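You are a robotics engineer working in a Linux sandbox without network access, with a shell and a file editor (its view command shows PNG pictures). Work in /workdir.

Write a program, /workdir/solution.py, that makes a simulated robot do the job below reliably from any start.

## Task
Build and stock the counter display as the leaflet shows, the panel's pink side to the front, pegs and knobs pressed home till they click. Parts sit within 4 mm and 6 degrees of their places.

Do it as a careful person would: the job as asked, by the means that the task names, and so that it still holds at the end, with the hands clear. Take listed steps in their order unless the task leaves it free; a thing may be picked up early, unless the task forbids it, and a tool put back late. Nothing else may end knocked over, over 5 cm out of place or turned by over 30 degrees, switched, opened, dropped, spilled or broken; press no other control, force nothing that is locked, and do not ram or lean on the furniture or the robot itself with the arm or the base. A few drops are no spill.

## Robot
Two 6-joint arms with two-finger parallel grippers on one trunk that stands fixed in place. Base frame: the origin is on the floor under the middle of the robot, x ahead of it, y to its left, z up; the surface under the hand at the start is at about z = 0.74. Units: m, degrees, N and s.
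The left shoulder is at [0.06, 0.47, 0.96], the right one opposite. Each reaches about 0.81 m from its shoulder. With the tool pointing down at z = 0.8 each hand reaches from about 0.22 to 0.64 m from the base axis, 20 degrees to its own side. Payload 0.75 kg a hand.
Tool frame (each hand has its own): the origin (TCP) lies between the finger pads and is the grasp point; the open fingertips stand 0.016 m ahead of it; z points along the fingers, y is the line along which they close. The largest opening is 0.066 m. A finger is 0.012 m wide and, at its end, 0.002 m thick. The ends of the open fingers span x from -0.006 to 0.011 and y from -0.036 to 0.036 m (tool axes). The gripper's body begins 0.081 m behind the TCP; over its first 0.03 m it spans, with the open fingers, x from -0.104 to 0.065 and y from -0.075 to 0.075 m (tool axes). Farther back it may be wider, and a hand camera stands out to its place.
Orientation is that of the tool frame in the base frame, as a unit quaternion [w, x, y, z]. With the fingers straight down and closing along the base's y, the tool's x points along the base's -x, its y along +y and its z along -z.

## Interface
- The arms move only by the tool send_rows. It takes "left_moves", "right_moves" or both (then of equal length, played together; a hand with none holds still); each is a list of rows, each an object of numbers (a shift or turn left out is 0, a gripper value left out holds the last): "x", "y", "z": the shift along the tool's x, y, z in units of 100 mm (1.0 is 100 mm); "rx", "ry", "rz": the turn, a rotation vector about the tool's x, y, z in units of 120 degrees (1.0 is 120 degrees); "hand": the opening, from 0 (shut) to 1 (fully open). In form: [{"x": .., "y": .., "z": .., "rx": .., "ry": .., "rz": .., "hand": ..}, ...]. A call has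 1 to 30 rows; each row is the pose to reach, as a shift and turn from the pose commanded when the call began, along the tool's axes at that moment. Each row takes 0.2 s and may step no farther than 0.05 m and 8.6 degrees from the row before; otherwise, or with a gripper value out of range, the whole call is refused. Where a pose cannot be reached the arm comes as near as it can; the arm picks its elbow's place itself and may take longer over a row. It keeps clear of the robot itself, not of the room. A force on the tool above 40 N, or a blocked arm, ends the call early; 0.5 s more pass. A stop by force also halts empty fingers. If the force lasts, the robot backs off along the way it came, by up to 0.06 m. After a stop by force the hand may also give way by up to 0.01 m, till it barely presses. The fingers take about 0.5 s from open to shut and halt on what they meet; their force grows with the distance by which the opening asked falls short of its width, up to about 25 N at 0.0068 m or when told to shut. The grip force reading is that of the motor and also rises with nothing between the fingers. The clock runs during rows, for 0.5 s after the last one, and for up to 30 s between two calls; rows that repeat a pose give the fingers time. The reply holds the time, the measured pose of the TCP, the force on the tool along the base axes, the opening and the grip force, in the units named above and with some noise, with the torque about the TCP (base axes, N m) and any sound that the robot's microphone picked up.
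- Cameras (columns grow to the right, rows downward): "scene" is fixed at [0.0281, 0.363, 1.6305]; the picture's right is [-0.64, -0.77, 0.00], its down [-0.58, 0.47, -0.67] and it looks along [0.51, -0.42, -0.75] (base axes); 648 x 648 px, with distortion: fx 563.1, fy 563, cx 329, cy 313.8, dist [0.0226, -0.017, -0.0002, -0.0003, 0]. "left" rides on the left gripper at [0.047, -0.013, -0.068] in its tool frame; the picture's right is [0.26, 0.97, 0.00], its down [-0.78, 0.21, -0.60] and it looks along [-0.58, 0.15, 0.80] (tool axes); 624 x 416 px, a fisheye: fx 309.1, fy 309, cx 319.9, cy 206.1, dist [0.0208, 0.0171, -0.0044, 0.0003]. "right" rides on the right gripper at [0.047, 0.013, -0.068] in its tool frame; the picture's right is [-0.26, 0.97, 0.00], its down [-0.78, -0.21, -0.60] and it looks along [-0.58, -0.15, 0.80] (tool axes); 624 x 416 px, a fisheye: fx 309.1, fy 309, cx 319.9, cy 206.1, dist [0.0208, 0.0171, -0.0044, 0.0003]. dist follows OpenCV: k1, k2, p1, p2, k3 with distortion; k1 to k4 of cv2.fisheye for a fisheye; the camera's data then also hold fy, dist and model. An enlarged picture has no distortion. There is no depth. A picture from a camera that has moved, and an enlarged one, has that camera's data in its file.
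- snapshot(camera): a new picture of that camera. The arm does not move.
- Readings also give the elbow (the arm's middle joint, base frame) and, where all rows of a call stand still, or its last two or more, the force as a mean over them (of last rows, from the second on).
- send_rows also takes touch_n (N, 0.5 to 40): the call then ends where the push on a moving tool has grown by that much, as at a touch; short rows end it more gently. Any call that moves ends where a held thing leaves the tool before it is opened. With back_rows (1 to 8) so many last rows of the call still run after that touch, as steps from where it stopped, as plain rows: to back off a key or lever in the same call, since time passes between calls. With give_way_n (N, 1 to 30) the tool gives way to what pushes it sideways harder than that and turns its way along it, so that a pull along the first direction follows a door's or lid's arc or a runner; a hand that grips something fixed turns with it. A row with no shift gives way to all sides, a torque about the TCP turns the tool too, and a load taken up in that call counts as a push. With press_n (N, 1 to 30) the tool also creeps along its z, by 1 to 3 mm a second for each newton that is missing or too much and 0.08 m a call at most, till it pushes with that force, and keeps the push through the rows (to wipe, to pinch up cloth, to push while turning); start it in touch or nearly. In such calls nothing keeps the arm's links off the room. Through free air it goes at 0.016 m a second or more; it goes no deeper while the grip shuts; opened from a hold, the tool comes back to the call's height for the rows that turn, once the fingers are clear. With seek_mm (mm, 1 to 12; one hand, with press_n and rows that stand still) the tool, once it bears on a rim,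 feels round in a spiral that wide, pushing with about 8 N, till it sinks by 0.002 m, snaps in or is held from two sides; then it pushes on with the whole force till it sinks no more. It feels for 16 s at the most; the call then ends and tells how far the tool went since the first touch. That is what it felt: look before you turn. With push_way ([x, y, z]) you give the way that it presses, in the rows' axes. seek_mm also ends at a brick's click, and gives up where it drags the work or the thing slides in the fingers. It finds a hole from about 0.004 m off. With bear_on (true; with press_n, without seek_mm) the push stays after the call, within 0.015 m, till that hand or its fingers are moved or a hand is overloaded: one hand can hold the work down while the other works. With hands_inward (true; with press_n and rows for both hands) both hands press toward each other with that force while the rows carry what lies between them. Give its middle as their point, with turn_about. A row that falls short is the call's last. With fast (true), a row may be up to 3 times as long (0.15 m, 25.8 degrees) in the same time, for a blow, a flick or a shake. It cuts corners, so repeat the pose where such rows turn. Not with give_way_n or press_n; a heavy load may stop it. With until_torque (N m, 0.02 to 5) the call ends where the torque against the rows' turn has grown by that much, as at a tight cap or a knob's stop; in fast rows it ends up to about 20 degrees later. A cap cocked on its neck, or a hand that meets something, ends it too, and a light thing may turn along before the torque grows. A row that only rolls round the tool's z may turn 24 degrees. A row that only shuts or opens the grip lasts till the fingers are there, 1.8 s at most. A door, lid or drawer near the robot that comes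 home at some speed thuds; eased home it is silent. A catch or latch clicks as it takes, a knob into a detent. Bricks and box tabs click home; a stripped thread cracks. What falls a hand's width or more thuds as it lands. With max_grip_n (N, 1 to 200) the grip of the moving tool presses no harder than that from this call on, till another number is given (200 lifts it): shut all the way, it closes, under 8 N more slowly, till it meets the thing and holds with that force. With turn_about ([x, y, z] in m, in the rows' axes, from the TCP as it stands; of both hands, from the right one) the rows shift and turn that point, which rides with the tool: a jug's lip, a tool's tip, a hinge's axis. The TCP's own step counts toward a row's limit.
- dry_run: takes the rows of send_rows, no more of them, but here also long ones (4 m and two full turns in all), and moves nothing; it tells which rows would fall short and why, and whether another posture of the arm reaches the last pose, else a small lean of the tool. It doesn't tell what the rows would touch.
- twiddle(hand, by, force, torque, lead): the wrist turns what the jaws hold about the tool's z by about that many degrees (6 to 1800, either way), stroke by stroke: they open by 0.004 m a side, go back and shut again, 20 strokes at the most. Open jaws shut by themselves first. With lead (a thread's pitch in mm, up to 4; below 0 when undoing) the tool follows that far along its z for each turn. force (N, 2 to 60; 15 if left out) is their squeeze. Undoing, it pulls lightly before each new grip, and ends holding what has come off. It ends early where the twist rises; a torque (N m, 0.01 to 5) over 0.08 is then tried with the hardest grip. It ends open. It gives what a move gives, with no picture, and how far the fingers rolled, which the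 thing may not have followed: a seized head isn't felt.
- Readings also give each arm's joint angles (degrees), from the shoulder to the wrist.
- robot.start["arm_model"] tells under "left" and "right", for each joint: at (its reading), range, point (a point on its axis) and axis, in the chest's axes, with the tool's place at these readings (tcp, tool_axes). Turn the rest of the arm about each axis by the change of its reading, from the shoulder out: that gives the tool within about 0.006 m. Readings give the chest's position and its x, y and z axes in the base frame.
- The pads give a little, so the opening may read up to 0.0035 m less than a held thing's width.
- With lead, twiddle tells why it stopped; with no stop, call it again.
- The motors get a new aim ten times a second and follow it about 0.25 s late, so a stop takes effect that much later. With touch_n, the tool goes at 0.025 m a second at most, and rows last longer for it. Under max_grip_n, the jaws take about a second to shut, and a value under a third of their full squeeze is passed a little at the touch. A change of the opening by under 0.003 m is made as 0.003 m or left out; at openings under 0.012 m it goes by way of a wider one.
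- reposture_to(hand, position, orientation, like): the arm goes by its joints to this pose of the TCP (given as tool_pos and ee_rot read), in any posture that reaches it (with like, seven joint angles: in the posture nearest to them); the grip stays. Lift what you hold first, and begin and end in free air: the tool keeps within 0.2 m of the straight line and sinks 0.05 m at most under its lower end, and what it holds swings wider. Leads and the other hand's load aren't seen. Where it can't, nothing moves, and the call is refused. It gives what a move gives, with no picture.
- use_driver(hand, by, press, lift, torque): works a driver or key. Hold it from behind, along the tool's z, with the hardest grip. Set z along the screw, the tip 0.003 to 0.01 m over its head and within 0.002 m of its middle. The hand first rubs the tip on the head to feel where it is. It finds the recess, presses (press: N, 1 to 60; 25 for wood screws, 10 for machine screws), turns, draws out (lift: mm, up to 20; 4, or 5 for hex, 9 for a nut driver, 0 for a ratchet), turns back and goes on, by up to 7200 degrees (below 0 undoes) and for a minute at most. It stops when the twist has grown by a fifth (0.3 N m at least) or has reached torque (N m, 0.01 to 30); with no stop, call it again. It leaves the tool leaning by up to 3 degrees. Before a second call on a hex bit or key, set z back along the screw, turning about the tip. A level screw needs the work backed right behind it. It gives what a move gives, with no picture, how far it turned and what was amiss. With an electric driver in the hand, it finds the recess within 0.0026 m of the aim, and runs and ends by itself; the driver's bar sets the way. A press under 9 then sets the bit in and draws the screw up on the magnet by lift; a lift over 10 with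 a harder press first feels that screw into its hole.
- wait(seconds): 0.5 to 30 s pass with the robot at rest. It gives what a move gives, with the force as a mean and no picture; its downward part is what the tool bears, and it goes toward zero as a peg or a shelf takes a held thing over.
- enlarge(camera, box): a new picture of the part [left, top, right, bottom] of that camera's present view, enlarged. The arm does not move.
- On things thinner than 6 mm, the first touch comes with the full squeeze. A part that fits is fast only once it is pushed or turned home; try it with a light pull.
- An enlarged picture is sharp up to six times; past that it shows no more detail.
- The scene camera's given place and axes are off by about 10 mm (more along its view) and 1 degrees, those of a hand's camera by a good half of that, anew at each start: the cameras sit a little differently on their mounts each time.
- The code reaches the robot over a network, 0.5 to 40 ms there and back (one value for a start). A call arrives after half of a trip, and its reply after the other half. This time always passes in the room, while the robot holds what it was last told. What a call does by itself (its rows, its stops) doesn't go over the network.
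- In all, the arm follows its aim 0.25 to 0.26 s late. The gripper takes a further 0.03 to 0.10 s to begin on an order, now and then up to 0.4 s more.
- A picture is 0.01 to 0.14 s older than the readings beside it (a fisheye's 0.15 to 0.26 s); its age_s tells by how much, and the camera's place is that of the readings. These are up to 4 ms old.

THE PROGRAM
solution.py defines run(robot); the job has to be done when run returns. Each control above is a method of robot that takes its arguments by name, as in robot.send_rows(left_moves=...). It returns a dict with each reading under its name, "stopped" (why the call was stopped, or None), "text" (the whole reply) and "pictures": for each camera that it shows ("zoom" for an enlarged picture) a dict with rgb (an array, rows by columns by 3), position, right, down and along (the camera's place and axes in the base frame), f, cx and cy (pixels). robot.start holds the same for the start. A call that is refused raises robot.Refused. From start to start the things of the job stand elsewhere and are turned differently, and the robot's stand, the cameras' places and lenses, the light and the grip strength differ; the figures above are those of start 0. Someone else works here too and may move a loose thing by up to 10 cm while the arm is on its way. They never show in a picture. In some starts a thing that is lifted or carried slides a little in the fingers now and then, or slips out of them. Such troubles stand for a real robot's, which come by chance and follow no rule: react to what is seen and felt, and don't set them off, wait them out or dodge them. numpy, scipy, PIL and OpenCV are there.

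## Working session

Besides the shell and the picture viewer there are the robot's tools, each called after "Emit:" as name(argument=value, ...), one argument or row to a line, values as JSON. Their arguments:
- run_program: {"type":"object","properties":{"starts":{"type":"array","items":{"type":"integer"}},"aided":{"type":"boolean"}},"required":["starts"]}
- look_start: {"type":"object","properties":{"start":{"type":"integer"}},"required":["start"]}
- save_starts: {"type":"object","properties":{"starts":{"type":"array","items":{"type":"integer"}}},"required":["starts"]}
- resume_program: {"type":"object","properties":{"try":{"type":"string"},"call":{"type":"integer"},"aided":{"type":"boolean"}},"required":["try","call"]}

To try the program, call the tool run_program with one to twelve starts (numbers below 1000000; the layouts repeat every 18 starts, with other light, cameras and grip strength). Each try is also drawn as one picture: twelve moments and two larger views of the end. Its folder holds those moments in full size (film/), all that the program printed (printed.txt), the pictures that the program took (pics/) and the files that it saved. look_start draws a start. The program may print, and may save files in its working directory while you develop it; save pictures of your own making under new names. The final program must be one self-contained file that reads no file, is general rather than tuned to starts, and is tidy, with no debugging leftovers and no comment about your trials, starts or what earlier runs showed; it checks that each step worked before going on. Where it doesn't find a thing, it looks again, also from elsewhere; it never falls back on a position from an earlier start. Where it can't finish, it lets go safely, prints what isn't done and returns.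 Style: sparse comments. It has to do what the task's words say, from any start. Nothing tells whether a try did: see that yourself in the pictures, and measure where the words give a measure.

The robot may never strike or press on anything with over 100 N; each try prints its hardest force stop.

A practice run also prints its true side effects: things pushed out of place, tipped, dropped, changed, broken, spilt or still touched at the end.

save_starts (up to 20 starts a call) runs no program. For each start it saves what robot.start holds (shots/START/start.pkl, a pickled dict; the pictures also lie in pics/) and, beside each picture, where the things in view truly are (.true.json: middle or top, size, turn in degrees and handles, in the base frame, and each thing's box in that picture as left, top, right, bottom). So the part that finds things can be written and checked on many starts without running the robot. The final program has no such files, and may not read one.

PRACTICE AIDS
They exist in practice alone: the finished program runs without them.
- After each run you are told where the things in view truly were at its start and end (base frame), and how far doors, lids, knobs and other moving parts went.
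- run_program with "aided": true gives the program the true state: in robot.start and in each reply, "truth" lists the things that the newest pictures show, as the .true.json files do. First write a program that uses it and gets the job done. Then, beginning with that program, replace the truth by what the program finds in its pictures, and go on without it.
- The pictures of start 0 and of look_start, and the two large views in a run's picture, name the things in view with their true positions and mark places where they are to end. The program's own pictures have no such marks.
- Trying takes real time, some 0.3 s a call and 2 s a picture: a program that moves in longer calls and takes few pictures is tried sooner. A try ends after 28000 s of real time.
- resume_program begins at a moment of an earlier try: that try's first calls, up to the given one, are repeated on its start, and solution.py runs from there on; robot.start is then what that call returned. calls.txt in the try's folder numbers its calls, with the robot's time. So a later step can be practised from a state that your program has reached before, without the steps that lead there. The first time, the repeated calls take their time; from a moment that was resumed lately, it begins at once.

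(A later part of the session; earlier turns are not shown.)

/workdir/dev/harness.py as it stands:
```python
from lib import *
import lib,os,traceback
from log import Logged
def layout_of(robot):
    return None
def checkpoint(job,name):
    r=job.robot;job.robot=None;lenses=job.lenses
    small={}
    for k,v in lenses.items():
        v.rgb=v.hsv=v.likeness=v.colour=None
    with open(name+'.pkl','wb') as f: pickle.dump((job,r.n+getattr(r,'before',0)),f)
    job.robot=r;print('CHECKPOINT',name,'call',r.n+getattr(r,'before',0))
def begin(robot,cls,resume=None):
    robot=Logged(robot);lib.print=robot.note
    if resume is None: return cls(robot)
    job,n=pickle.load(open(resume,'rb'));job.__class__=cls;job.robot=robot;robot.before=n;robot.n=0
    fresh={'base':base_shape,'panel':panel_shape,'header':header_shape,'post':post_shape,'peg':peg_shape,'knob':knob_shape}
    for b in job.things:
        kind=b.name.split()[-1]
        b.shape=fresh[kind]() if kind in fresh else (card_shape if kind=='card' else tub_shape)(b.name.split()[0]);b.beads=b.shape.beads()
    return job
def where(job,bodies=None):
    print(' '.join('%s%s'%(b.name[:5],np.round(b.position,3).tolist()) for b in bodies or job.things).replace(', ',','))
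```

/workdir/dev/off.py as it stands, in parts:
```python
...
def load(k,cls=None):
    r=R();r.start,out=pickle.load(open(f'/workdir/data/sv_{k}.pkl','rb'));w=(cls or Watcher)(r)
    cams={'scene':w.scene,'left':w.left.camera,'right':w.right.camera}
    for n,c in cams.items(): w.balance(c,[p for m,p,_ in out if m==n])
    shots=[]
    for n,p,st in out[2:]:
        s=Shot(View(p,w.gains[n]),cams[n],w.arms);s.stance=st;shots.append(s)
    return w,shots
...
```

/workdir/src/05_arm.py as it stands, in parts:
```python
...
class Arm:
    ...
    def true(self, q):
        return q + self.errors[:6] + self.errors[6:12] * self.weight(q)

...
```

```bash
cd /workdir; cat src/09_handling.py src/10_base.py; cat solution.py
```

```text
# ---------------------------------------------------------------- handling

TIP = np.array([0.0037, 0, 0.016])  # the middle between the fingertips, in the tool frame
STAND_OFF = 0.045


def pinches(points, closings, ways):
    """Tool poses with the fingertips at the points, closing along the given lines and pointing the given ways."""
    poses = frame(points, ways, closings)
    return np.concatenate([poses, poses @ turn(np.pi * Z)]) @ pose(-TIP)


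def leaning(azimuths, tilts):
    return heading(azimuths) * np.sin(tilts)[:, None] - Z * np.cos(tilts)[:, None]


def backed(poses, distance):
    return poses @ pose(-distance * Z)


class Lost(Trouble):
    """A part is not where it was thought to be."""


class Handler(Finder):
    """Takes parts up and sets them down."""

    def fitness(self, arm, stations, width, skip, bonus, most=150):
        """Rates sets of tool poses by their reach and room; -inf where any pose of a set is no good."""
        q, slack = arm.solve(stations)
        smooth = (abs(np.diff(q, axis=1)).max((1, 2), initial=0) < 1.2)
        score = np.where((slack.min(1) > 0.02) & smooth, bonus + 2 * np.minimum(slack.min(1), 0.3), -np.inf)
        rated = np.full(len(score), -np.inf)
        order = np.argsort(-score)[:np.isfinite(score).sum()]
        for some in np.array_split(order, np.arange(most, len(order), most))[:8]:
            if len(some):
                room = self.clearance(arm, q[some].reshape(-1, 6), width, None, skip, True).reshape(len(some), -1).min(1)
                rated[some] = np.where(room > 0.0015, score[some] - 0.004 / np.clip(room, 1e-4, 0.02), -np.inf)
            if np.isfinite(rated).sum() > most / 3:
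                break
        return rated

    def pick_stations(self, body, grasps, lift):
        tools = body.pose @ grasps
        return np.stack([backed(tools, STAND_OFF), backed(tools, STAND_OFF / 2), tools, shifted(tools, lift)], -3)

    def place_stations(self, tools, hover):
        return np.stack([shifted(tools, hover), tools, backed(tools, STAND_OFF / 2), backed(tools, STAND_OFF)], -3)

    def choose(self, arms, body, grasps, bonus, opening, lift, targets=None, hover=None):
        """The arm and grasp that suit both where a part is and one of the poses it may be given."""
        best = (-np.inf, None, None)
        for arm in arms:
            score = bonus
            if targets is not None:
                stations = self.place_stations(targets[:, None] @ grasps, hover)
                reached = arm.solve(self.pick_stations(body, grasps, lift))[1].min(1) > 0.02
                score = self.fitness(arm, stations.reshape(-1, *stations.shape[2:]), opening, [body],
                                     np.tile(np.where(reached, bonus, -np.inf), len(targets)), 400)
                score = score.reshape(len(targets), -1).max(0)
            score = self.fitness(arm, self.pick_stations(body, grasps, lift), opening, [body], score)
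            best = max(best, (score.max(), arm, grasps[score.argmax()]), key=lambda choice: choice[0])
        if best[1] is None:
            raise Trouble(f"no way to hold the {body.name}")
        return best[1:]

    def make_way(self, arm, goal):
        """Parks the other arm if it stands near where this one is going."""
        other = self.other(arm)
        mine, theirs = arm.beads(arm.solve(goal)[0])[0], other.beads(other.joints)[0]
        if cdist(mine, theirs).min() < 0.16:
            self.park(other)

    def sight(self, camera, body, point=(0, 0, 0), radius=None, others=(), least=0.5):
        """Looks at a point of a body. Returns whether the body is there."""
        target = apply(body.pose, point)
        shot = self.shoot(camera, None if radius is None else target, radius)
        found = self.study(shot, body, least)
        for other in others:
            self.study(shot, other, least)
        return found is not None and found[0] >= least

    def approach(self, arm, body, grasp, opening, doubt, radius=None, tolerance=1 * MM):
        """Brings the open fingers round a part, having looked at it from close by."""
        self.make_way(arm, body.pose @ grasp)
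        self.travel(arm, backed(body.pose @ grasp, STAND_OFF), hand=opening)
        body.loosen(doubt)
        if not self.sight(arm.camera, body, apply(grasp, TIP), radius):
            raise Lost(f"the {body.name} is not where it was")
        self.line(arm, backed(body.pose @ grasp, 0.022))
        self.settle(arm, backed(body.pose @ grasp, 0.022), TIP, 1.5 * tolerance, 1.5 * DEG, 3, arm.tool.pose[:3, 2])
        if not self.sight(arm.camera, body, apply(grasp, TIP), radius):
            raise Lost(f"the {body.name} is not where it was")
        self.line(arm, body.pose @ grasp, 0.008)
        self.settle(arm, body.pose @ grasp, TIP, tolerance, 1.0 * DEG, 5)

    def clasp(self, arm, body, grasp, thickness, play=2.0):
        """Shuts the fingers on a part, which then rides with the tool."""
        self.grip(arm, 0)
        if not thickness - 0.0042 < arm.width < thickness + 0.003 or arm.width < 0.0004:
            raise Trouble(f"the fingers missed the {body.name}")
        body.attach(arm.tool)
        body.local = shifted(body.local, -apply(body.local @ grasp, TIP)[1] * Y)
        body.loosen(variances(np.array([0.5, 0.3, 0.5]) * play, play), arm.tool.pose @ pose(TIP))
        arm.load = body

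    def release(self, arm, opening, doubt=variances(1.0, 1.0)):
        """Opens the fingers and draws them straight back."""
        body, arm.load = arm.load, None
        if body:
            body.attach(None)
            body.loosen(doubt)
        self.grip(arm, opening)
        self.line(arm, backed(arm.tool.pose, STAND_OFF))

    def best_target(self, arm, targets, hover, opening, bonus=0.0):
        """Of the poses that the load may be given, the one that suits the arm best."""
        stations = self.place_stations(targets @ inv(arm.load.local), hover)
        score = self.fitness(arm, stations, opening, [arm.load], bonus)
        if np.isinf(score.max()):
            raise Trouble(f"no way to set the {arm.load.name} down")
        return targets[score.argmax()]

    def lift(self, arm, shift, step=0.012):
        if not self.line(arm, shifted(arm.tool.pose, shift), step) or arm.width < 0.0004:
            raise Trouble(f"the {arm.load.name} did not come up")

    def set_down(self, arm, target, opening):
        """Lowers the load to a pose on a surface and lets go."""
        goal = target @ inv(arm.load.local)
        self.make_way(arm, goal)
        self.travel(arm, shifted(goal, 0.04 * Z))
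        self.line(arm, shifted(goal, 0.004 * Z))
        self.line(arm, shifted(goal, -0.001 * Z), 0.003, -1.5 * Z)
        self.release(arm, opening, level(1.5, 0, 0.3, 0.5) if arm.load in self.tubs else variances(2, 5))

# ---------------------------------------------------------------- bringing the base within reach

WORK = np.array([0.36, -0.01, -90 * DEG])  # where both arms reach all of the display
DRAG, DRAG_RADIUS = 13.0, 0.094  # the table's friction on the base, and its mean lever
PINCH_TORQUE = 0.65
LATTICE = np.array([0.015, 0.015, 7.5 * DEG])
TUB_OPENING, KNOB_OPENING = 0.056, 0.042


def round_grasps(depth, tilts):
    """Grasps across an upright round thing, and a bonus for the upright ones."""
    azimuth, tilt = grid(np.arange(0, 180, 12) * DEG, np.array(tilts) * DEG).T
    grasps = pinches(-depth * Z, heading(azimuth + np.pi / 2), leaning(azimuth, tilt))
    return grasps, np.tile(-0.8 * tilt ** 2, 2)


def base_handles():
    """Pinches on the walls round the wells: tool poses in the base's frame and the walls' thickness."""
    walls = [((u, WELL_V, -7.5), Y, 31) for u in (-37.5, 37.5)] + [((u, -68.5, -7.5), X, 13) for u in WELLS[::2]]
    grasps, widths = [], []
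    for point, along, width in walls:
        for tilt in np.array([-36, -20, 0, 20, 36]) * DEG:
            grasps += list(pinches((np.array([point]) + along * 8 * np.sin(tilt)) * MM, np.cross(along, Z),
                                   along * np.sin(tilt) - Z * np.cos(tilt)))
            widths += [width * MM] * 2
    return np.array(grasps), np.array(widths)


def base_pose(state):
    return pose(state * [1, 1, 0] + (TABLE + BASE_HEIGHT * MM) * Z, spin(2, state[..., 2]))


def drag_wrench(move, lever):
    """The force and the torque at a handle, `lever` away from the middle, for a move (x, y, yaw) of the base."""
    scale = DRAG / norm(move * [1, 1, DRAG_RADIUS])[..., None]
    force = scale * move * [1, 1, 0]
    return force, scale * move * [0, 0, DRAG_RADIUS ** 2] - np.cross(lever * [1, 1, 0], force)


class Dragger(Handler):
    """Clears the way, and slides and turns the base to where it can be built on."""

    def base_state(self):
        return np.r_[self.base.position[:2], bearing(self.base.pose[:3, 0])]

    def base_way(self):
        """The cheapest chain of strokes (arm, grasp, wall, states) that brings the base to its place."""
        start = self.base_state()
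        cells = grid(np.arange(-26, 12), np.arange(-16, 17), np.arange(48))
        states = start + cells * LATTICE
        rim = np.array([(u, v, -30) for u, v in grid(np.linspace(-165, 165, 23), np.linspace(-75, 75, 11))
                        if abs(u) == 165 or abs(v) == 75]) * MM
        flat = grid(MAP_X, MAP_Y, [TABLE + 0.004])[:, None]
        room = self.gaps(flat, 0.0, [self.base, *self.tubs, *self.knobs], floor=-1).reshape(len(MAP_X), -1).astype(np.float32)
        inside = (abs(states[:, :2] - (0.5, -0.05)) < (0.2, 0.16)).all(1) | (abs(cells[:, :2]) < 2).all(1)
        cells, states = cells[inside], states[inside]
        at = ((apply(base_pose(states), rim)[..., :2] - (MAP_X[0], MAP_Y[0])) / CELL).astype(np.float32)
        room = np.concatenate([cv2.remap(room, part[..., 1], part[..., 0], cv2.INTER_LINEAR).min(1)
                               for part in np.array_split(at, 4)])
        home = np.flatnonzero(~cells.any(1))[0]
        free = room > min(0.012, room[home] - 0.002)
        cells, states, room, home = cells[free], states[free], room[free], free[:home].sum()

        moves = np.array([m for m in grid(*[(-1, 0, 1)] * 3) if m.any()])
        index = np.full((60, 60, 48), len(cells))
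        index[tuple(cells.T)] = np.arange(len(cells))
        after = np.array([index[tuple(((cells + m) % index.shape).T)] for m in moves])
        grasps, widths = base_handles()
        options, tolls = [], []
        for arm, k in itertools.product(self.arms, range(len(grasps))):
            tools = base_pose(states) @ grasps[k]
            q, slack = arm.solve(tools)
            fits = (slack > 0.1) & (apply(tools, arm.palm[-8:, :3])[..., 0].min(1) > PLATFORM_X + 0.01)
            lever = tools[:, :3, 3] - base_pose(states)[:, :3, 3]
            torque = abs(drag_wrench(moves[:, None] * LATTICE, lever)[1][..., 2])
            steady = abs(np.vstack([q, q[:1]])[after] - q).max(-1) < 0.6
            toll = norm(moves * [1, 1, 0.8])[:, None] * (1 + 0.02 / np.clip(room, 0.003, 0.05) + torque + 3 * (1 + tools[:, 2, 2]))
            if fits.any():
                options.append((arm, grasps[k], widths[k]))
                tolls.append(np.where(fits & np.r_[fits, False][after] & steady & (torque < PINCH_TORQUE), toll, np.inf)
                             .astype(np.float32))
        tolls = np.array(tolls)
        away = norm(np.column_stack([states[:, :2] - WORK[:2], wrap(states[:, 2] - WORK[2])]) / LATTICE)
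        left = np.tile(np.r_[np.where(away < 1.2, 6 * away, np.inf), np.inf].astype(np.float32), (len(options), 1))
        for _ in range(150):
            before = left.copy()
            for m in range(len(moves)):
                np.minimum(left[:, :-1], tolls[:, m] + left[:, after[m]], out=left[:, :-1])
            np.minimum(left, left.min(0) + 18, out=left)
            if (before == left).all():
                break
        if np.isinf(left[:, home].min()):
            raise Trouble("no way to slide the base within reach")
        strokes, node = [], home
        while not strokes or left[:, node].min() < 6 * away[node] - 1e-3 or away[node] >= 1.2:
            k = left[:, node].argmin()
            way = [states[node]]
            while True:
                onward = tolls[k, :, node] + left[k, after[:, node]]
                if onward.min() > left[k, node] + 1e-3:
                    break
                way.append(way[-1] + moves[onward.argmin()] * LATTICE)
                node = after[onward.argmin(), node]
            strokes.append((*options[k], np.array(way)))
        last = strokes[-1][-1]
        goal = np.r_[WORK[:2], last[-1, 2] + wrap(WORK[2] - last[-1, 2])]
        strokes[-1] = (*strokes[-1][:-1], np.vstack([last[:max(1, len(last) - 1)], goal]))
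        return strokes

    def take_round(self, body, targets, hover=0.04 * Z):
        """Picks up a tub or a knob so that it can be given one of the target poses."""
        tub = body in self.tubs
        opening = TUB_OPENING if tub else KNOB_OPENING
        grasps, bonus = round_grasps(0.018 if tub else 0.004, np.arange(-50, 51, 10))
        grasps = inv(body.pose) @ pose(body.position) @ grasps
        arm, grasp = self.choose(self.arms, body, grasps, bonus, opening, 0.045 * Z, targets, hover)
        self.approach(arm, body, grasp, opening, level(3, 0) if tub else variances(np.array([2, 2, 2]), 0), 0.04)
        self.clasp(arm, body, grasp, 0.041 if tub else 0.027)
        self.lift(arm, 0.045 * Z)
        return arm, opening

    def set_aside(self, body, swept):
        """Moves a loose part to a free place away from the base's way."""
        places = grid(np.arange(0.26, 0.47, 0.02), np.arange(-0.54, 0.39, 0.02), [TABLE + 0.004])
        places = places[(self.gaps(places[:, None], 0.0, [body], most=0.07, floor=-1) > 0.06) & (swept(places) > 0.07)]
        places = places[np.argsort(norm(places - body.position))[:60:5]]
        places[:, 2] = body.position[2]
        targets = np.array([pose(place, spin(2, yaw) @ body.pose[:3, :3])
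                            for place in places for yaw in np.arange(-60, 61, 30) * DEG])
        arm, opening = self.take_round(body, targets)
        way = norm(targets[:, :3, 3] - body.position)
        self.set_down(arm, self.best_target(arm, targets, 0.04 * Z, opening, -2 * way), opening)

    def stroke(self, arm, grasp, wall, states):
        """Pinches a wall of the base and leads the base through the states, as long as it follows."""
        self.approach(arm, self.base, grasp, wall + 0.016, level(2, 1))
        self.clasp(arm, self.base, grasp, wall + 0.002)
        arm.load = None
        states = np.vstack([self.base_state() * [1, 1, 0] + states[0] * [0, 0, 1], states[1:]])
        states[1:-1] = (states[:-2] + 2 * states[1:-1] + states[2:]) / 4
        fine = np.array([np.interp(np.arange(1, 2 * len(states) - 1) / 2, range(len(states)), column) for column in states.T]).T
        held = inv(base_pose(self.base_state())) @ arm.tool.pose
        self.base.attach(None)
        for leg in np.array_split(fine, int(np.ceil(len(fine) / 10))):
            tools = base_pose(leg) @ held
            moves = np.diff(np.vstack([states[0], leg]), axis=0)
            wrench = np.hstack(drag_wrench(moves, tools[:, :3, 3] - base_pose(leg)[:, :3, 3])) - [0, 0, 1.5, 0, 0, 0]
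            went = self.follow(arm, arm.solve(tools)[0], wrench)
            now = arm.tool.pose @ inv(held)
            self.base.put(standing(*now[:2, 3], TABLE + BASE_HEIGHT * MM, bearing(now[:3, 0])), level(4, 5, 0.3, 0.5))
            seen = self.sight(arm.camera, self.base)
            print("LEG", went, seen, (self.base_state() - leg[-1])[:2] / MM, wrap(self.base_state() - leg[-1])[2] / DEG, offset(tools[-1], arm.tool.pose) / np.repeat([MM, DEG], 3), offset(held, inv(self.base.pose) @ arm.tool.pose) / np.repeat([MM, DEG], 3), arm.width, arm.force)
            states[0] = leg[-1]
            if not went or not seen or abs(wrap(self.base_state() - leg[-1])[2]) > 10 * DEG or arm.width < 0.6 * wall:
                break
        self.relax(arm)
        self.release(arm, wall + 0.016)
        self.base.loosen(level(2, 1.5))
        self.sight(arm.camera, self.base)

    def bring_base(self):
        for _ in range(9):
            miss = self.base_state() - WORK
            if norm(miss[:2]) < 0.014 and abs(wrap(miss[2])) < 4 * DEG:
                return
            strokes = self.base_way()
            places = base_pose(np.vstack([stroke[-1] for stroke in strokes]))

            def swept(points):
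                return self.base.shape.distance(apply(inv(places), points)).min(0)

            for body in self.tubs + self.knobs:
                if swept(body.position[None] - 0.01 * Z)[0] < 0.05:
                    self.set_aside(body, swept)
            self.stroke(*strokes[0])
        raise Trouble("the base is not within reach")
import sys; sys.path.insert(0,'/workdir/dev')
from harness import *
def run(robot):
    job=begin(robot,Dragger);t0=time.time()
    job.survey();checkpoint(job,'survey')
    job.bring_base();where(job,[job.base]+job.tubs+job.knobs);checkpoint(job,'base');print(time.time()-t0,time.process_time())
```

```bash
cd /workdir/dev; cat lib.py log.py harness.py off.py dry.py d7.py d8.py d4.py; cat ../mont.py; ls ../runs | tail -20; ls ../data
```

```text
import glob,pickle,sys,time,json
sys.path.insert(0,'/workdir')
for _f in sorted(glob.glob('/workdir/src/*.py')): exec(compile(open(_f).read(),_f,'exec'))
np.set_printoptions(precision=4,suppress=True,linewidth=170)
from mont import mont
def campose(p):
    u,_,v=np.linalg.svd(np.column_stack([p['right'],p['down'],p['along']]));return pose(p['position'],u@v)
def overlay(view,sights,sc=1):
    im=cv2.resize((np.clip(view.rgb,0,1)[...,::-1]*255).astype(np.uint8),None,fx=sc,fy=sc,interpolation=cv2.INTER_CUBIC)
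    for s in sights:
        g=getattr(s,'good',np.ones(len(s.pixels)))
        for u,k in zip(s.pixels,g):
            x,y=np.round((u+.5)*sc-.5).astype(int)
            if 0<=x<im.shape[1]-1 and 0<=y<im.shape[0]-1: im[y:y+1+(sc>1),x:x+1+(sc>1)]=(0,255,0) if k>.4 else (0,0,255)
    return im
def refine(builder,p0,sd,groups,iters=8,reach=(6,4,3,3,2,2,2,2),verbose=True):
    """groups: dict(place,spread,shots=[(view,pre,arg,hidden)]); builder(p,arg)->list of (shape,local pose)"""
    names=list(p0);p=np.array([p0[k] for k in names],float);pi=p.copy();n=len(p);sd=np.array([sd.get(k,sd['*']) for k in names])
    for g in groups: g.setdefault('tw',np.zeros(6))
    for it in range(iters):
        rc=reach[min(it,len(reach)-1)];cache={}
        def built(arg):
            if arg not in cache: cache[arg]=[builder(dict(zip(names,p+(1e-3*np.eye(n)[k] if k>=0 else 0))),arg) for k in range(-1,n)]
            return cache[arg]
        N=n+6*len(groups);H=np.zeros((N,N));b=np.zeros(N);H[:n,:n]=np.diag(1/sd**2);b[:n]=(pi-p)/sd**2;rs=[]
        for gi,g in enumerate(groups):
            sl=np.r_[np.arange(n),n+6*gi+np.arange(6)];Pi=np.linalg.inv(g['spread']);H[np.ix_(sl[n:],sl[n:])]+=Pi;b[sl[n:]]-=Pi@g['tw'];g['sights']=[];g['res']=[]
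            for view,pre,arg,hidden in g['shots']:
                B=built(arg);ss=[]
                for j,(sh,loc) in enumerate(B[0]):
                    place=pre@g['place']@nudge(g['tw'])@loc
                    def hid(pts):
                        h=hidden(pts)
                        for k,(s2,l2) in enumerate(B[0]):
                            if k!=j:
                                I=inv(pre@g['place']@nudge(g['tw'])@l2)
                                for so in s2.solids: h|=so.blocks(apply(I,pts),I[:3,3])
                        return h
                    s=Sight(view,sh,place,hid)
                    if len(s.pixels)<8: continue
                    f,c=s.measure(rc);eye=inv(place)[:3,3];base=s.marks[:,0];Jp=np.zeros((len(f),n))
                    for k in range(n):
                        s2,l2=B[k+1][j];m=s2.outline(eye)[0]
                        if len(m)!=len(sh.outline(eye)[0]): continue
                        d=(apply(inv(loc)@l2,m[s.index,0])-base)/1e-3
                        if abs(d).max()>.02: continue
                        Jp[:,k]=(s.across[:,:3]*d).sum(1)
                    A=np.column_stack([Jp,s.across@adjoint(inv(loc))])
                    _,gr,cn=np.unique(s.groups,return_inverse=True,return_counts=True)
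                    w=c/(1+(f/(rc*.4))**2)**1.5/(.35**2*(1+cn[gr]/4))
                    H[np.ix_(sl,sl)]+=A.T@(A*w[:,None]);b[sl]+=A.T@(w*f);s.good=np.minimum(2*c,1)*(abs(f)<1);ss.append(s);rs.append(f[c>.4]);g['res'].append(f[c>.4])
                g['sights'].append(ss)
        d=np.linalg.solve(H,b);p+=d[:n]
        for gi,g in enumerate(groups): g['tw']=g['tw']+d[n+6*gi:n+6*gi+6];g['H']=H[n+6*gi:n+6*gi+6,n+6*gi:n+6*gi+6]
        r=np.concatenate(rs)
        if verbose: print(it,'med|r| %.3f in1 %.2f'%(np.median(abs(r)),(abs(r)<1).mean()),len(r))
    C=np.linalg.inv(H)
    print(' '.join('%s=%.2f(%.2f)'%(k,v,np.sqrt(C[i,i])) for i,(k,v) in enumerate(zip(names,p))))
    return dict(zip(names,p))
nothing=lambda pts:np.zeros(len(pts),bool)
def qpose(r,side): q=r[side+'_ee_rot'];return pose(r[side+'_tool_pos'],Rotation.from_quat([q[1],q[2],q[3],q[0]]).as_matrix())
def gain_of(ps):
    c=[]
    for p in ps:
        v=View(p);g=np.stack(np.meshgrid(np.arange(.3,.7,.01),np.arange(-.5,.4,.01),[.74]),-1).reshape(-1,3)
        u=v.project(apply(inv(campose(p)),g));u=u[v.shows(u)].astype(int);k=v.rgb[u[:,1],u[:,0]];k=k[(k[:,1]>k[:,0]*1.05)&(k[:,1]>.2)];c.append(k/k[:,1:2])
    return TABLE_COLOUR/np.median(np.concatenate(c),0)
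def rectify(view,place,us,vs,sc,step=10,gam=1,lab=1):
    """place: plane frame in camera; picture of the plane (u right, v up), mm"""
    U,V=np.meshgrid(np.arange(us[0],us[1],1/sc),np.arange(vs[1],vs[0],-1/sc))
    px=view.project(apply(place,np.stack([U,V,0*U],-1)*MM)).astype(np.float32)
    im=(255*np.clip(cv2.remap(view.rgb,px[...,0],px[...,1],cv2.INTER_CUBIC),0,1)[...,::-1]**gam).astype(np.uint8).copy();g=im.copy()
    for u in range(-(-us[0]//step)*step,us[1],step):
        x=int((u-us[0])*sc);cv2.line(g,(x,0),(x,9999),(255,255,0) if u else (0,0,255),1)
        if u%(step*lab)==0: cv2.putText(im,str(u),(x+1,10),0,.35,(0,255,255));cv2.putText(g,str(u),(x+1,10),0,.35,(0,255,255))
    for v in range(-(-vs[0]//step)*step,vs[1],step):
        y=int((vs[1]-v)*sc);cv2.line(g,(0,y),(9999,y),(255,255,0) if v else (0,0,255),1)
        if v%(step*lab)==0: cv2.putText(im,str(v),(1,y-1),0,.35,(0,255,255));cv2.putText(g,str(v),(1,y-1),0,.35,(0,255,255))
    return cv2.addWeighted(im,.7,g,.3,0)
import time,pickle
class Logged:
    """dev wrapper: writes every reply's unusual lines to log.txt"""
    def __init__(s,robot,name='log.txt'):
        s.r=robot;s.start=robot.start;s.Refused=robot.Refused;s.f=open(name,'w');s.n=0;s.before=0;s.last=robot.start
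    def note(s,*a): print(*a,file=s.f,flush=True)
    def __getattr__(s,k):
        fn=getattr(s.r,k)
        def call(**kw):
            try: r=fn(**kw)
            except s.Refused as e:
                s.note('   REFUSED',k,e);raise
            s.n+=1
            if 'left_tool_pos' in r: s.last=r
            usual=('t:','left_','right_','chest ')
            odd=[l for l in r.get('text','').splitlines() if l.strip() and not l.startswith(usual)] if k not in('snapshot','enlarge') else []
            d={a:(len(b) if a.endswith('moves') else b) for a,b in kw.items() if a not in('position','orientation','like')}
            side=[x for x in('left','right') if x+'_moves' in kw or kw.get('hand')==x]
            rd=' '.join(f"{r[x+'_tool_pos']} F{r.get(x+'_mean force',r[x+'_wrist_force'])} w{r[x+'_grip_width']} g{r[x+'_grasp_force']}" for x in side if x+'_tool_pos' in r)
            s.note(f'#{s.n}',k,d,rd,*odd)
            return r
        return call
from lib import *
import lib,os,traceback
from log import Logged
def layout_of(robot):
    return None
def checkpoint(job,name):
    r=job.robot;job.robot=None;lenses=job.lenses
    small={}
    for k,v in lenses.items():
        v.rgb=v.hsv=v.likeness=v.colour=None
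    with open(name+'.pkl','wb') as f: pickle.dump((job,r.n+getattr(r,'before',0)),f)
    job.robot=r;print('CHECKPOINT',name,'call',r.n+getattr(r,'before',0))
def begin(robot,cls,resume=None):
    robot=Logged(robot);lib.print=robot.note
    if resume is None: return cls(robot)
    job,n=pickle.load(open(resume,'rb'));job.__class__=cls;job.robot=robot;robot.before=n;robot.n=0
    fresh={'base':base_shape,'panel':panel_shape,'header':header_shape,'post':post_shape,'peg':peg_shape,'knob':knob_shape}
    for b in job.things:
        kind=b.name.split()[-1]
        b.shape=fresh[kind]() if kind in fresh else (card_shape if kind=='card' else tub_shape)(b.name.split()[0]);b.beads=b.shape.beads()
    return job
def where(job,bodies=None):
    print(' '.join('%s%s'%(b.name[:5],np.round(b.position,3).tolist()) for b in bodies or job.things).replace(', ',','))
from lib import *
class R: pass
def truth(k):
    out={}
    for f in glob.glob(f'/workdir/shots/{k}/pics/*.true.json'):
        for t in json.load(open(f))['things']:
            c=t.get('middle',t.get('centre'));out[(t['name'],tuple(np.round(c,2)))]=t
    return list(out.values())
def load(k,cls=None):
    r=R();r.start,out=pickle.load(open(f'/workdir/data/sv_{k}.pkl','rb'));w=(cls or Watcher)(r)
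    cams={'scene':w.scene,'left':w.left.camera,'right':w.right.camera}
    for n,c in cams.items(): w.balance(c,[p for m,p,_ in out if m==n])
    shots=[]
    for n,p,st in out[2:]:
        s=Shot(View(p,w.gains[n]),cams[n],w.arms);s.stance=st;shots.append(s)
    return w,shots
def show(ch,sc=1): return cv2.resize(cv2.cvtColor((255*np.clip(ch,0,1))[::-1,::-1].astype(np.uint8),cv2.COLOR_GRAY2BGR),None,fx=sc,fy=sc)
from d8 import *
import traceback,lib
def dry(cls):
    class Dry(cls):
        rows=0;calls=0;pics=0;worst=9
        def send(s,arm,commands,hand=None,**o):
            s.calls+=1;s.rows+=len(commands)
            if hand is not None: arm.width=hand if hand>0 else getattr(s,'_thick',.01)
            return True
        def follow(s,arm,path,force=None,hold=1,hand=None):
            cls.follow(s,arm,path,force,hold,hand);arm.drift*=0;arm.joints=np.array(path[-1]);arm.command=arm.flange(arm.rest(arm.joints));return True
        def resume(s,arm): arm.calls=0
        def settle(s,arm,goal,*a,**k): arm.joints=arm.solve(goal)[0];return True
        def shoot(s,camera,target=None,radius=None): s.pics+=1;return Shot(None,camera,s.arms)
        def study(s,shot,body,least=.5): return .9,100
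        def clasp(s,arm,body,grasp,thickness,*a,**k): s._thick=thickness;return cls.clasp(s,arm,body,grasp,thickness,*a,**k)
    return Dry
def dry_world(k,cls):
    w=world(k,dry(cls));lib.print=lambda *a,**k:None
    for a in w.arms: a.joints=a.solve(aim((0.27,0.45*a.sign,1.07),0,5*DEG))[0]
    return w
if __name__=='__main__':
    for k in map(int,sys.argv[1:]):
        w=dry_world(k,Dragger);t0=time.time()
        try: w.bring_base()
        except Exception: traceback.print_exc(limit=-3)
        print(k,w.rows,w.calls,w.pics,round(time.time()-t0,1),[np.round(b.position[:2],2).tolist() for b in [w.base]+w.tubs+w.knobs])
from d4 import *
def plan_view(w,sc=900):
    im=np.full((int(.8*sc),int(1.3*sc),3),255,np.uint8)
    P=lambda p:np.round(np.stack([(.55-p[...,1])*sc,(.95-p[...,0])*sc],-1)).astype(np.int32)
    for sh,pl in w.obstacles():
        for so in sh.solids: cv2.polylines(im,[cv2.convexHull(P(apply(pl,so.corners)))],True,{'wood':(0,90,160),'pink':(180,0,255),'green':(0,200,0),'orange':(0,140,255)}.get(sh.colour,(0,0,0)),1)
    cv2.line(im,tuple(map(int,P(np.array([.185,.55])))),tuple(map(int,P(np.array([.185,-.7])))),(99,99,99))
    return im,P
if __name__=='__main__':
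  ims=[]
  for k in (0,1,4,6,9,11,14,16):
    w,shots=load(k,Finder)
    for s in shots:
        w.recall(s.stance);w.calibrate(w.owner(s.camera),s)
    w.find_all(shots);im,P=plan_view(w,450);ims.append(im)
    w.robot=None;w.lenses=None;pickle.dump(w,open(f'/workdir/data/w_{k}.pkl','wb'))
  mont(ims,'/workdir/v/a.png',3,1)
from d7 import *
def world(k,cls):
    w=pickle.load(open(f'/workdir/data/w_{k}.pkl','rb'));w.__class__=cls;return w
if __name__=='__main__':
  ims=[]
  for k in (0,1,4,6,9,11,14,16):
    w=world(k,Dragger);t0=time.time();im,P=plan_view(w,450)
    try: st=w.base_way()
    except Trouble as e: print(k,e);ims.append(im);continue
    print(k,round(time.time()-t0,1),[(a.side,np.round(apply(g,TIP)[:2]*1e3).tolist(),round(np.arccos(-g[2,2])/DEG),len(way)-1,round((way[-1,2]-way[0,2])/DEG)) for a,g,wd,way in st])
    for i,(a,g,wd,way) in enumerate(st):
        col=[(255,0,0),(0,160,0),(0,0,255),(200,200,0)][i%4]
        for s in way[1::2]: cv2.polylines(im,[P(apply(base_pose(s),np.array([[-165,-75,0],[165,-75,0],[165,75,0],[-165,75,0]])*MM))],True,col,1)
        cv2.polylines(im,[P((base_pose(way)@g)[:,:3,3])],False,col,3)
    ims.append(im)
  mont(ims,'/workdir/v/a.png',3,1)
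  import resource;print(resource.getrusage(resource.RUSAGE_SELF).ru_maxrss/1e3)
from off import *
mid={'base':(0,0,-17),'panel':(0,0,-65.5),'header':(0,0,-25),'post':(3.85,0,-100.25),'peg':(0,0,-22),'card':(0,0,-26.5),'tub':(0,0,-21),'knob':(0,0,-1.5)}
def report(w,k):
    T=truth(k);out=[]
    for b in w.things:
        kind=b.name.split()[-1]
        if not b.known: out.append(b.name.upper()+' MISSING');continue
        c=apply(b.pose,np.array(mid[kind])*MM);ts=[t for t in T if kind in t['name'].split()[-2:] or kind=='header' and 'header' in t['name']]
        ts=[t for t in ts if b.name.split()[0] in t['name']]
        if not ts: continue
        t=min(ts,key=lambda t:norm(c-t['centre']));e=(c-t['centre'])*1e3
        if kind=='peg' and norm(e)>30: continue
        out.append('%s%s'%(b.name[:6],np.round(e).astype(int).tolist()).replace(' ','') if 0 else b.name[:5]+str(np.round(e).astype(int).tolist()).replace(' ',''))
    print(k,' '.join(out))
if __name__=='__main__':
  for k in map(int,sys.argv[1:]):
    t0=time.time();w,shots=load(k,Finder)
    for s in shots:
        w.recall(s.stance);w.calibrate(w.owner(s.camera),s)
    w.find_all(shots);report(w,k)
    print("    ",round(time.time()-t0),"s",[round(bearing(p.pose[:3,0])/DEG) for p in w.posts],[round(bearing(p.pose[:3,2])/DEG) for p in w.pegs],len(w.fixtures),w.fixtures[-1][1][:2,3],round(bearing(w.fixtures[-1][1][:3,0])/DEG),w.fixtures[-2][1][:2,3])
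import sys,cv2,numpy as np
def mont(files,out,cols,scale=1.0,labels=None):
    ims=[cv2.imread(f) if isinstance(f,str) else f for f in files]
    ims=[cv2.resize(i,None,fx=scale,fy=scale,interpolation=cv2.INTER_AREA if scale<1 else cv2.INTER_CUBIC) for i in ims]
    h=max(i.shape[0] for i in ims);w=max(i.shape[1] for i in ims)
    rows=(len(ims)+cols-1)//cols
    o=np.zeros((rows*h,cols*w,3),np.uint8)
    for k,i in enumerate(ims):
        y,x=(k//cols)*h,(k%cols)*w
        o[y:y+i.shape[0],x:x+i.shape[1]]=i
        t=labels[k] if labels else (files[k][-22:] if isinstance(files[k],str) else str(k))
        cv2.putText(o,t,(x+3,y+14),0,0.45,(0,255,255),1)
    cv2.imwrite(out,o)
if __name__=='__main__':
    mont(sys.argv[4:],sys.argv[1],int(sys.argv[2]),float(sys.argv[3]))
011_start3
012_start3
013_start3
014_start0
015_start0
016_start0
017_start0
017_start1
017_start11
017_start14
017_start16
017_start4
017_start6
017_start9
018_start11
018_start14
018_start6
019_start11
019_start14
019_start6
cal_10208.pkl
cal_10438.pkl
cam3.npy
ctl0.pkl
ctl_10113.pkl
ctl_10281.pkl
grip.pkl
grip0.pkl
hys.pkl
hys2.pkl
loc2.pkl
loc_10208.pkl
loc_10438.pkl
o.txt
pnp.pkl
sv_0.pkl
sv_1.pkl
sv_11.pkl
sv_14.pkl
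sv_16.pkl
sv_4.pkl
sv_6.pkl
sv_9.pkl
w_0.pkl
w_1.pkl
w_11.pkl
w_14.pkl
w_16.pkl
w_4.pkl
w_6.pkl
w_9.pkl
```

View /workdir/start0/pics/000_scene.png

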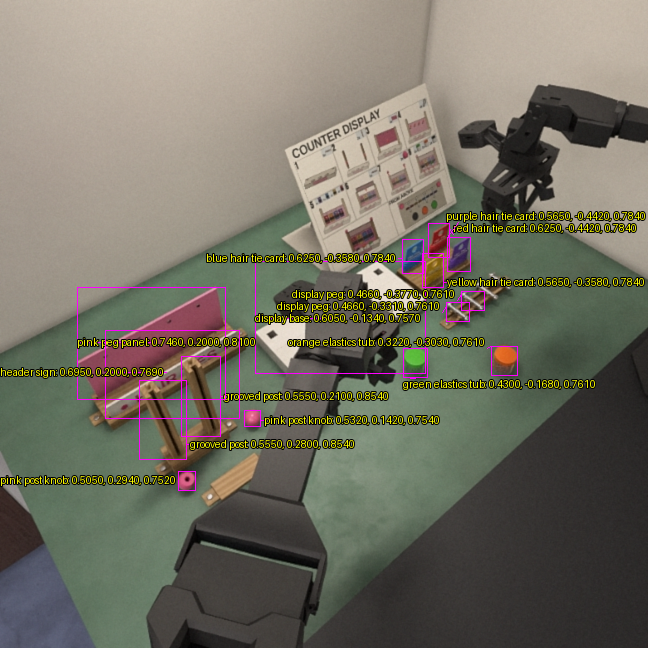

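```bash
cd /workdir; ls -t v | head -40; ls runs; ls runs/019_start11 runs/019_start11/pics | head -40; cat runs/019_start11/printed.txt | tail -20; cat shots/0/pics/000_scene.true.json | head -c 2500
```

```text
a.png
b.png
z.png
c.png
002_start1
003_start3
004_start0
005_start0
006_start0
006_start1
007_start0
008_start17
008_start3
009_start17
010_start0
011_start3
012_start3
013_start3
014_start0
015_start0
016_start0
017_start0
017_start1
017_start11
017_start14
017_start16
017_start4
017_start6
017_start9
018_start11
018_start14
018_start6
019_start11
019_start14
019_start6
runs/019_start11:
calls.txt
film
film.png
log.txt
pics
printed.txt
solution.py
survey.pkl

runs/019_start11/pics:
000_left.json
000_left.png
000_right.json
000_right.png
000_scene.json
000_scene.png
006_left.json
006_left.png
008_left.json
008_left.png
011_left.json
011_left.png
013_left.json
013_left.png
016_left.json
016_left.png
020_right.json
020_right.png
022_right.json
022_right.png
025_right.json
025_right.png
027_right.json
027_right.png
030_right.json
030_right.png
034_zoom.json
034_zoom.png
036_zoom.json
Traceback (most recent call last):
  File "solution.py", line 6, in run
    job.bring_base();where(job,[job.base]+job.tubs+job.knobs);checkpoint(job,'base');print(time.time()-t0,time.process_time())
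    ~~~~~~~~~~~~~~^^
  File "/workdir/src/10_base.py", line 176, in bring_base
    self.stroke(*strokes[0])
    ~~~~~~~~~~~^^^^^^^^^^^^^
  File "/workdir/src/10_base.py", line 137, in stroke
    self.approach(arm, self.base, grasp, wall + 0.016, level(2, 1))
    ~~~~~~~~~~~~~^^^^^^^^^^^^^^^^^^^^^^^^^^^^^^^^^^^^^^^^^^^^^^^^^^
  File "/workdir/src/09_handling.py", line 87, in approach
    self.travel(arm, backed(body.pose @ grasp, STAND_OFF), hand=opening)
    ~~~~~~~~~~~^^^^^^^^^^^^^^^^^^^^^^^^^^^^^^^^^^^^^^^^^^^^^^^^^^^^^^^^^
  File "/workdir/src/06_motion.py", line 178, in travel
    raise Trouble(f"out of the {arm.side} arm's reach")
lib.Trouble: out of the left arm's reach
{"time_s": 0.0, "things": [{"name": "display base", "centre": [0.605, -0.134, 0.757], "size": [0.33, 0.15, 0.034], "yaw": -91.0, "tilt": 0, "foot_top_z": [0.74, 0.774], "box": [255, 261, 425, 373]}, {"name": "grooved post", "centre": [0.555, 0.28, 0.854], "size": [0.024, 0.022, 0.221], "yaw": -180.0, "tilt": 0, "foot_top_z": [0.744, 0.965], "box": [139, 380, 186, 459]}, {"name": "grooved post", "centre": [0.555, 0.21, 0.854], "size": [0.024, 0.022, 0.221], "yaw": -180.0, "tilt": 0, "foot_top_z": [0.744, 0.965], "box": [181, 356, 220, 436]}, {"name": "pink peg panel", "centre": [0.746, 0.2, 0.81], "size": [0.273, 0.132, 0.005], "yaw": -90.0, "tilt": 92, "foot_top_z": [0.744, 0.876], "box": [77, 287, 225, 399]}, {"name": "header sign", "centre": [0.695, 0.2, 0.769], "size": [0.273, 0.005, 0.05], "yaw": -90.0, "tilt": 0, "foot_top_z": [0.744, 0.794], "box": [105, 330, 239, 418]}, {"name": "red hair tie card", "centre": [0.625, -0.442, 0.784], "size": [0.056, 0.01, 0.082], "yaw": -90.0, "tilt": 0, "foot_top_z": [0.743, 0.825], "box": [428, 223, 449, 257]}, {"name": "yellow hair tie card", "centre": [0.565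, -0.358, 0.784], "size": [0.056, 0.01, 0.082], "yaw": -90.0, "tilt": 0, "foot_top_z": [0.743, 0.825], "box": [422, 253, 443, 287]}, {"name": "blue hair tie card", "centre": [0.625, -0.358, 0.784], "size": [0.056, 0.01, 0.082], "yaw": -90.0, "tilt": 0, "foot_top_z": [0.743, 0.825], "box": [402, 239, 423, 273]}, {"name": "purple hair tie card", "centre": [0.565, -0.442, 0.784], "size": [0.056, 0.01, 0.082], "yaw": -90.0, "tilt": 0, "foot_top_z": [0.743, 0.825], "box": [447, 237, 470, 271]}, {"name": "black elastics tub", "centre": [0.466, 0.053, 0.761], "size": [0.042, 0.042, 0.042], "yaw": 86.0, "tilt": 0, "foot_top_z": [0.74, 0.782]}, {"name": "orange elastics tub", "centre": [0.322, -0.303, 0.761], "size": [0.042, 0.042, 0.042], "yaw": 94.0, "tilt": 0, "foot_top_z": [0.74, 0.782], "box": [491, 346, 517, 375]}, {"name": "green elastics tub", "centre": [0.43, -0.168, 0.761], "size": [0.042, 0.042, 0.042], "yaw": 79.0, "tilt": 0, "foot_top_z": [0.74, 0.782], "box": [403, 348, 427, 377]}, {"name": "pink post knob", "centre": [0.505, 0.294, 0.752], "size": [0.028, 0.028, 0.025], "yaw": -87.0, "tilt": 158, "foot_top_z": [0.734, 0.771], "box": [178, 471, 195, 490]}, {"name": "pink post knob", "centre": [0.532, 0.142, 0.754], "size": [0.028, 0.028, 0.025], "yaw": 82.0, "tilt": 96, "foot_top_z": [0.736, 0.771], "box": [244, 410, 260, 426]}, {"name": "display peg", "c
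```

```bash
cd /workdir; ls runs/002_start1/pics runs/003_start3/pics runs/004_start0/pics runs/008_start17/pics runs/009_start17/pics| tr '\n' ' ' | sed 's/[0-9a-z_]*.json//g'; python3 -c "
import json
d=json.load(open('shots/0/pics/000_scene.true.json'))
print(d.keys())
for t in d['things'][14:]: print(t)
"
```

```text
runs/002_start1/pics:  000_left.png  000_right.png  000_scene.png  runs/003_start3/pics:  000_left.png  000_right.png  000_scene.png  001_zoom.png  002_zoom.png  003_zoom.png  004_zoom.png  005_zoom.png  006_zoom.png  007_zoom.png  008_zoom.png  009_zoom.png  runs/004_start0/pics:  000_left.png  000_right.png  000_scene.png  004_left.png  009_zoom.png  010_zoom.png  011_zoom.png  runs/008_start17/pics:  000_left.png  000_right.png  000_scene.png  003_scene.png  004_zoom.png  005_zoom.png  006_zoom.png  007_zoom.png  008_zoom.png  009_zoom.png  010_zoom.png  017_left.png  022_left.png  030_left.png  037_left.png  042_left.png  050_left.png  058_left.png  066_left.png  074_left.png  079_left.png  087_left.png  096_left.png  101_left.png  109_left.png  114_left.png  122_left.png  129_left.png  133_left.png  141_left.png  144_left.png  152_left.png  157_left.png  167_right.png  175_right.png  183_right.png  191_right.png  197_right.png  205_right.png  211_right.png  215_right.png  219_right.png  227_right.png  230_right.png  238_right.png  241_right.png  245_right.png  249_right.png  256_right.png  264_right.png  269_right.png  277_right.png  284_right.png  289_right.png  292_right.png  runs/009_start17/pics:  000_left.png  000_right.png  000_scene.png  010_right.png  013_right.png  017_right.png  018_zoom.png  021_right.png  024_right.png  025_zoom.png  030_left.png  033_left.png  037_left.png  038_zoom.png  041_left.png  044_left.png  045_zoom.png  051_right.png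  054_right.png  060_right.png  062_scene.png dict_keys(['time_s', 'things'])
{'name': 'display peg', 'centre': [0.466, -0.331, 0.761], 'size': [0.019, 0.019, 0.06], 'yaw': -90.0, 'tilt': 90, 'foot_top_z': [0.751, 0.771], 'box': [446, 302, 469, 321]}
{'name': 'display peg', 'centre': [0.466, -0.377, 0.761], 'size': [0.019, 0.019, 0.06], 'yaw': -90.0, 'tilt': 90, 'foot_top_z': [0.751, 0.771], 'box': [461, 291, 484, 310]}
```

View /workdir/runs/019_start11/film.png

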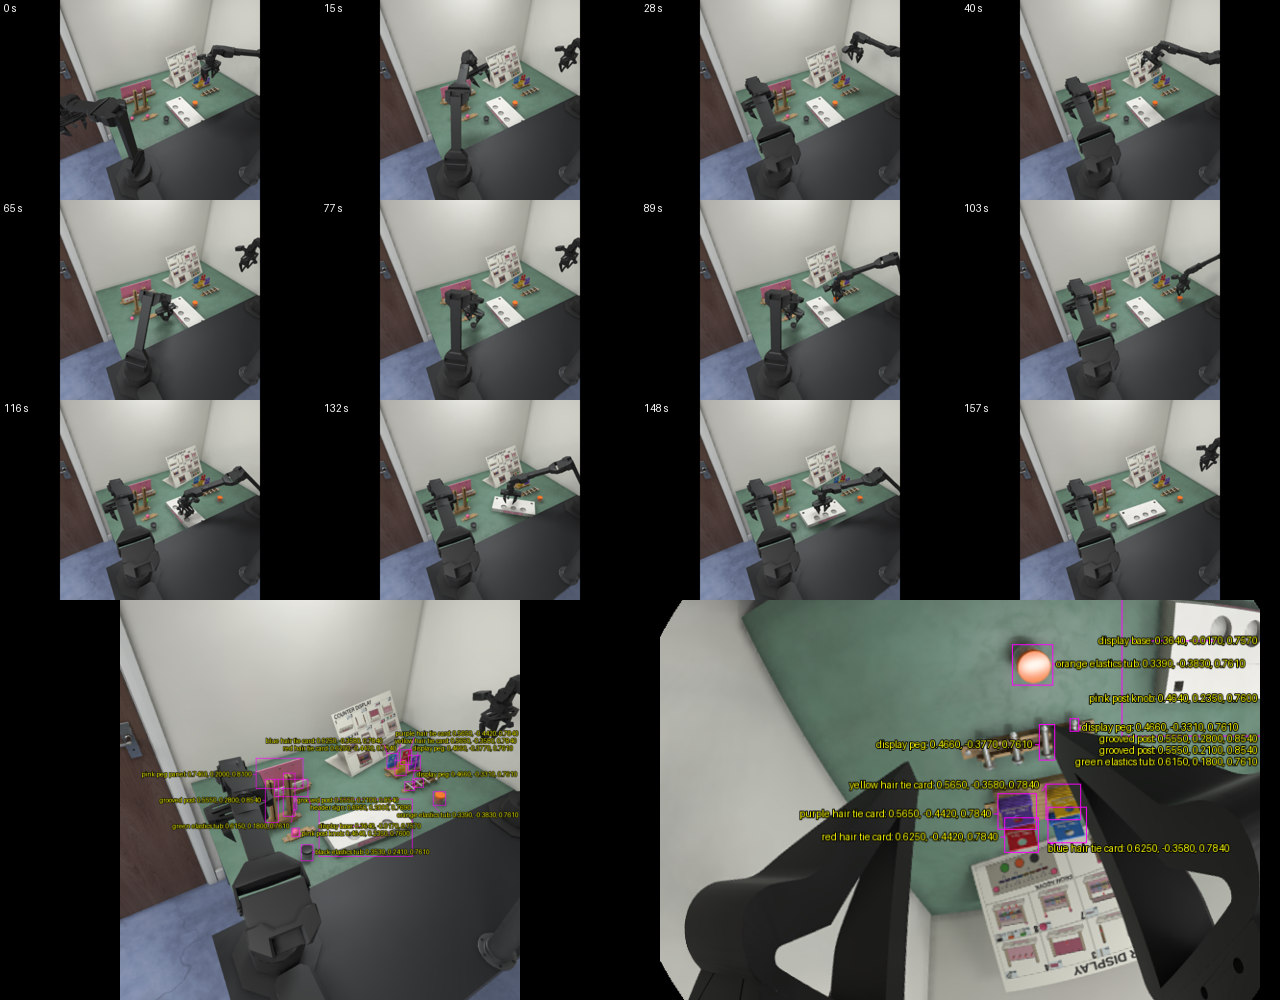

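```bash
cd /workdir; python3 mont.py v/a.png 3 0.62 runs/003_start3/pics/00[1-9]_zoom.png; python3 mont.py v/b.png 2 0.9 runs/004_start0/pics/0*_zoom.png
```

```text
(no output)
```

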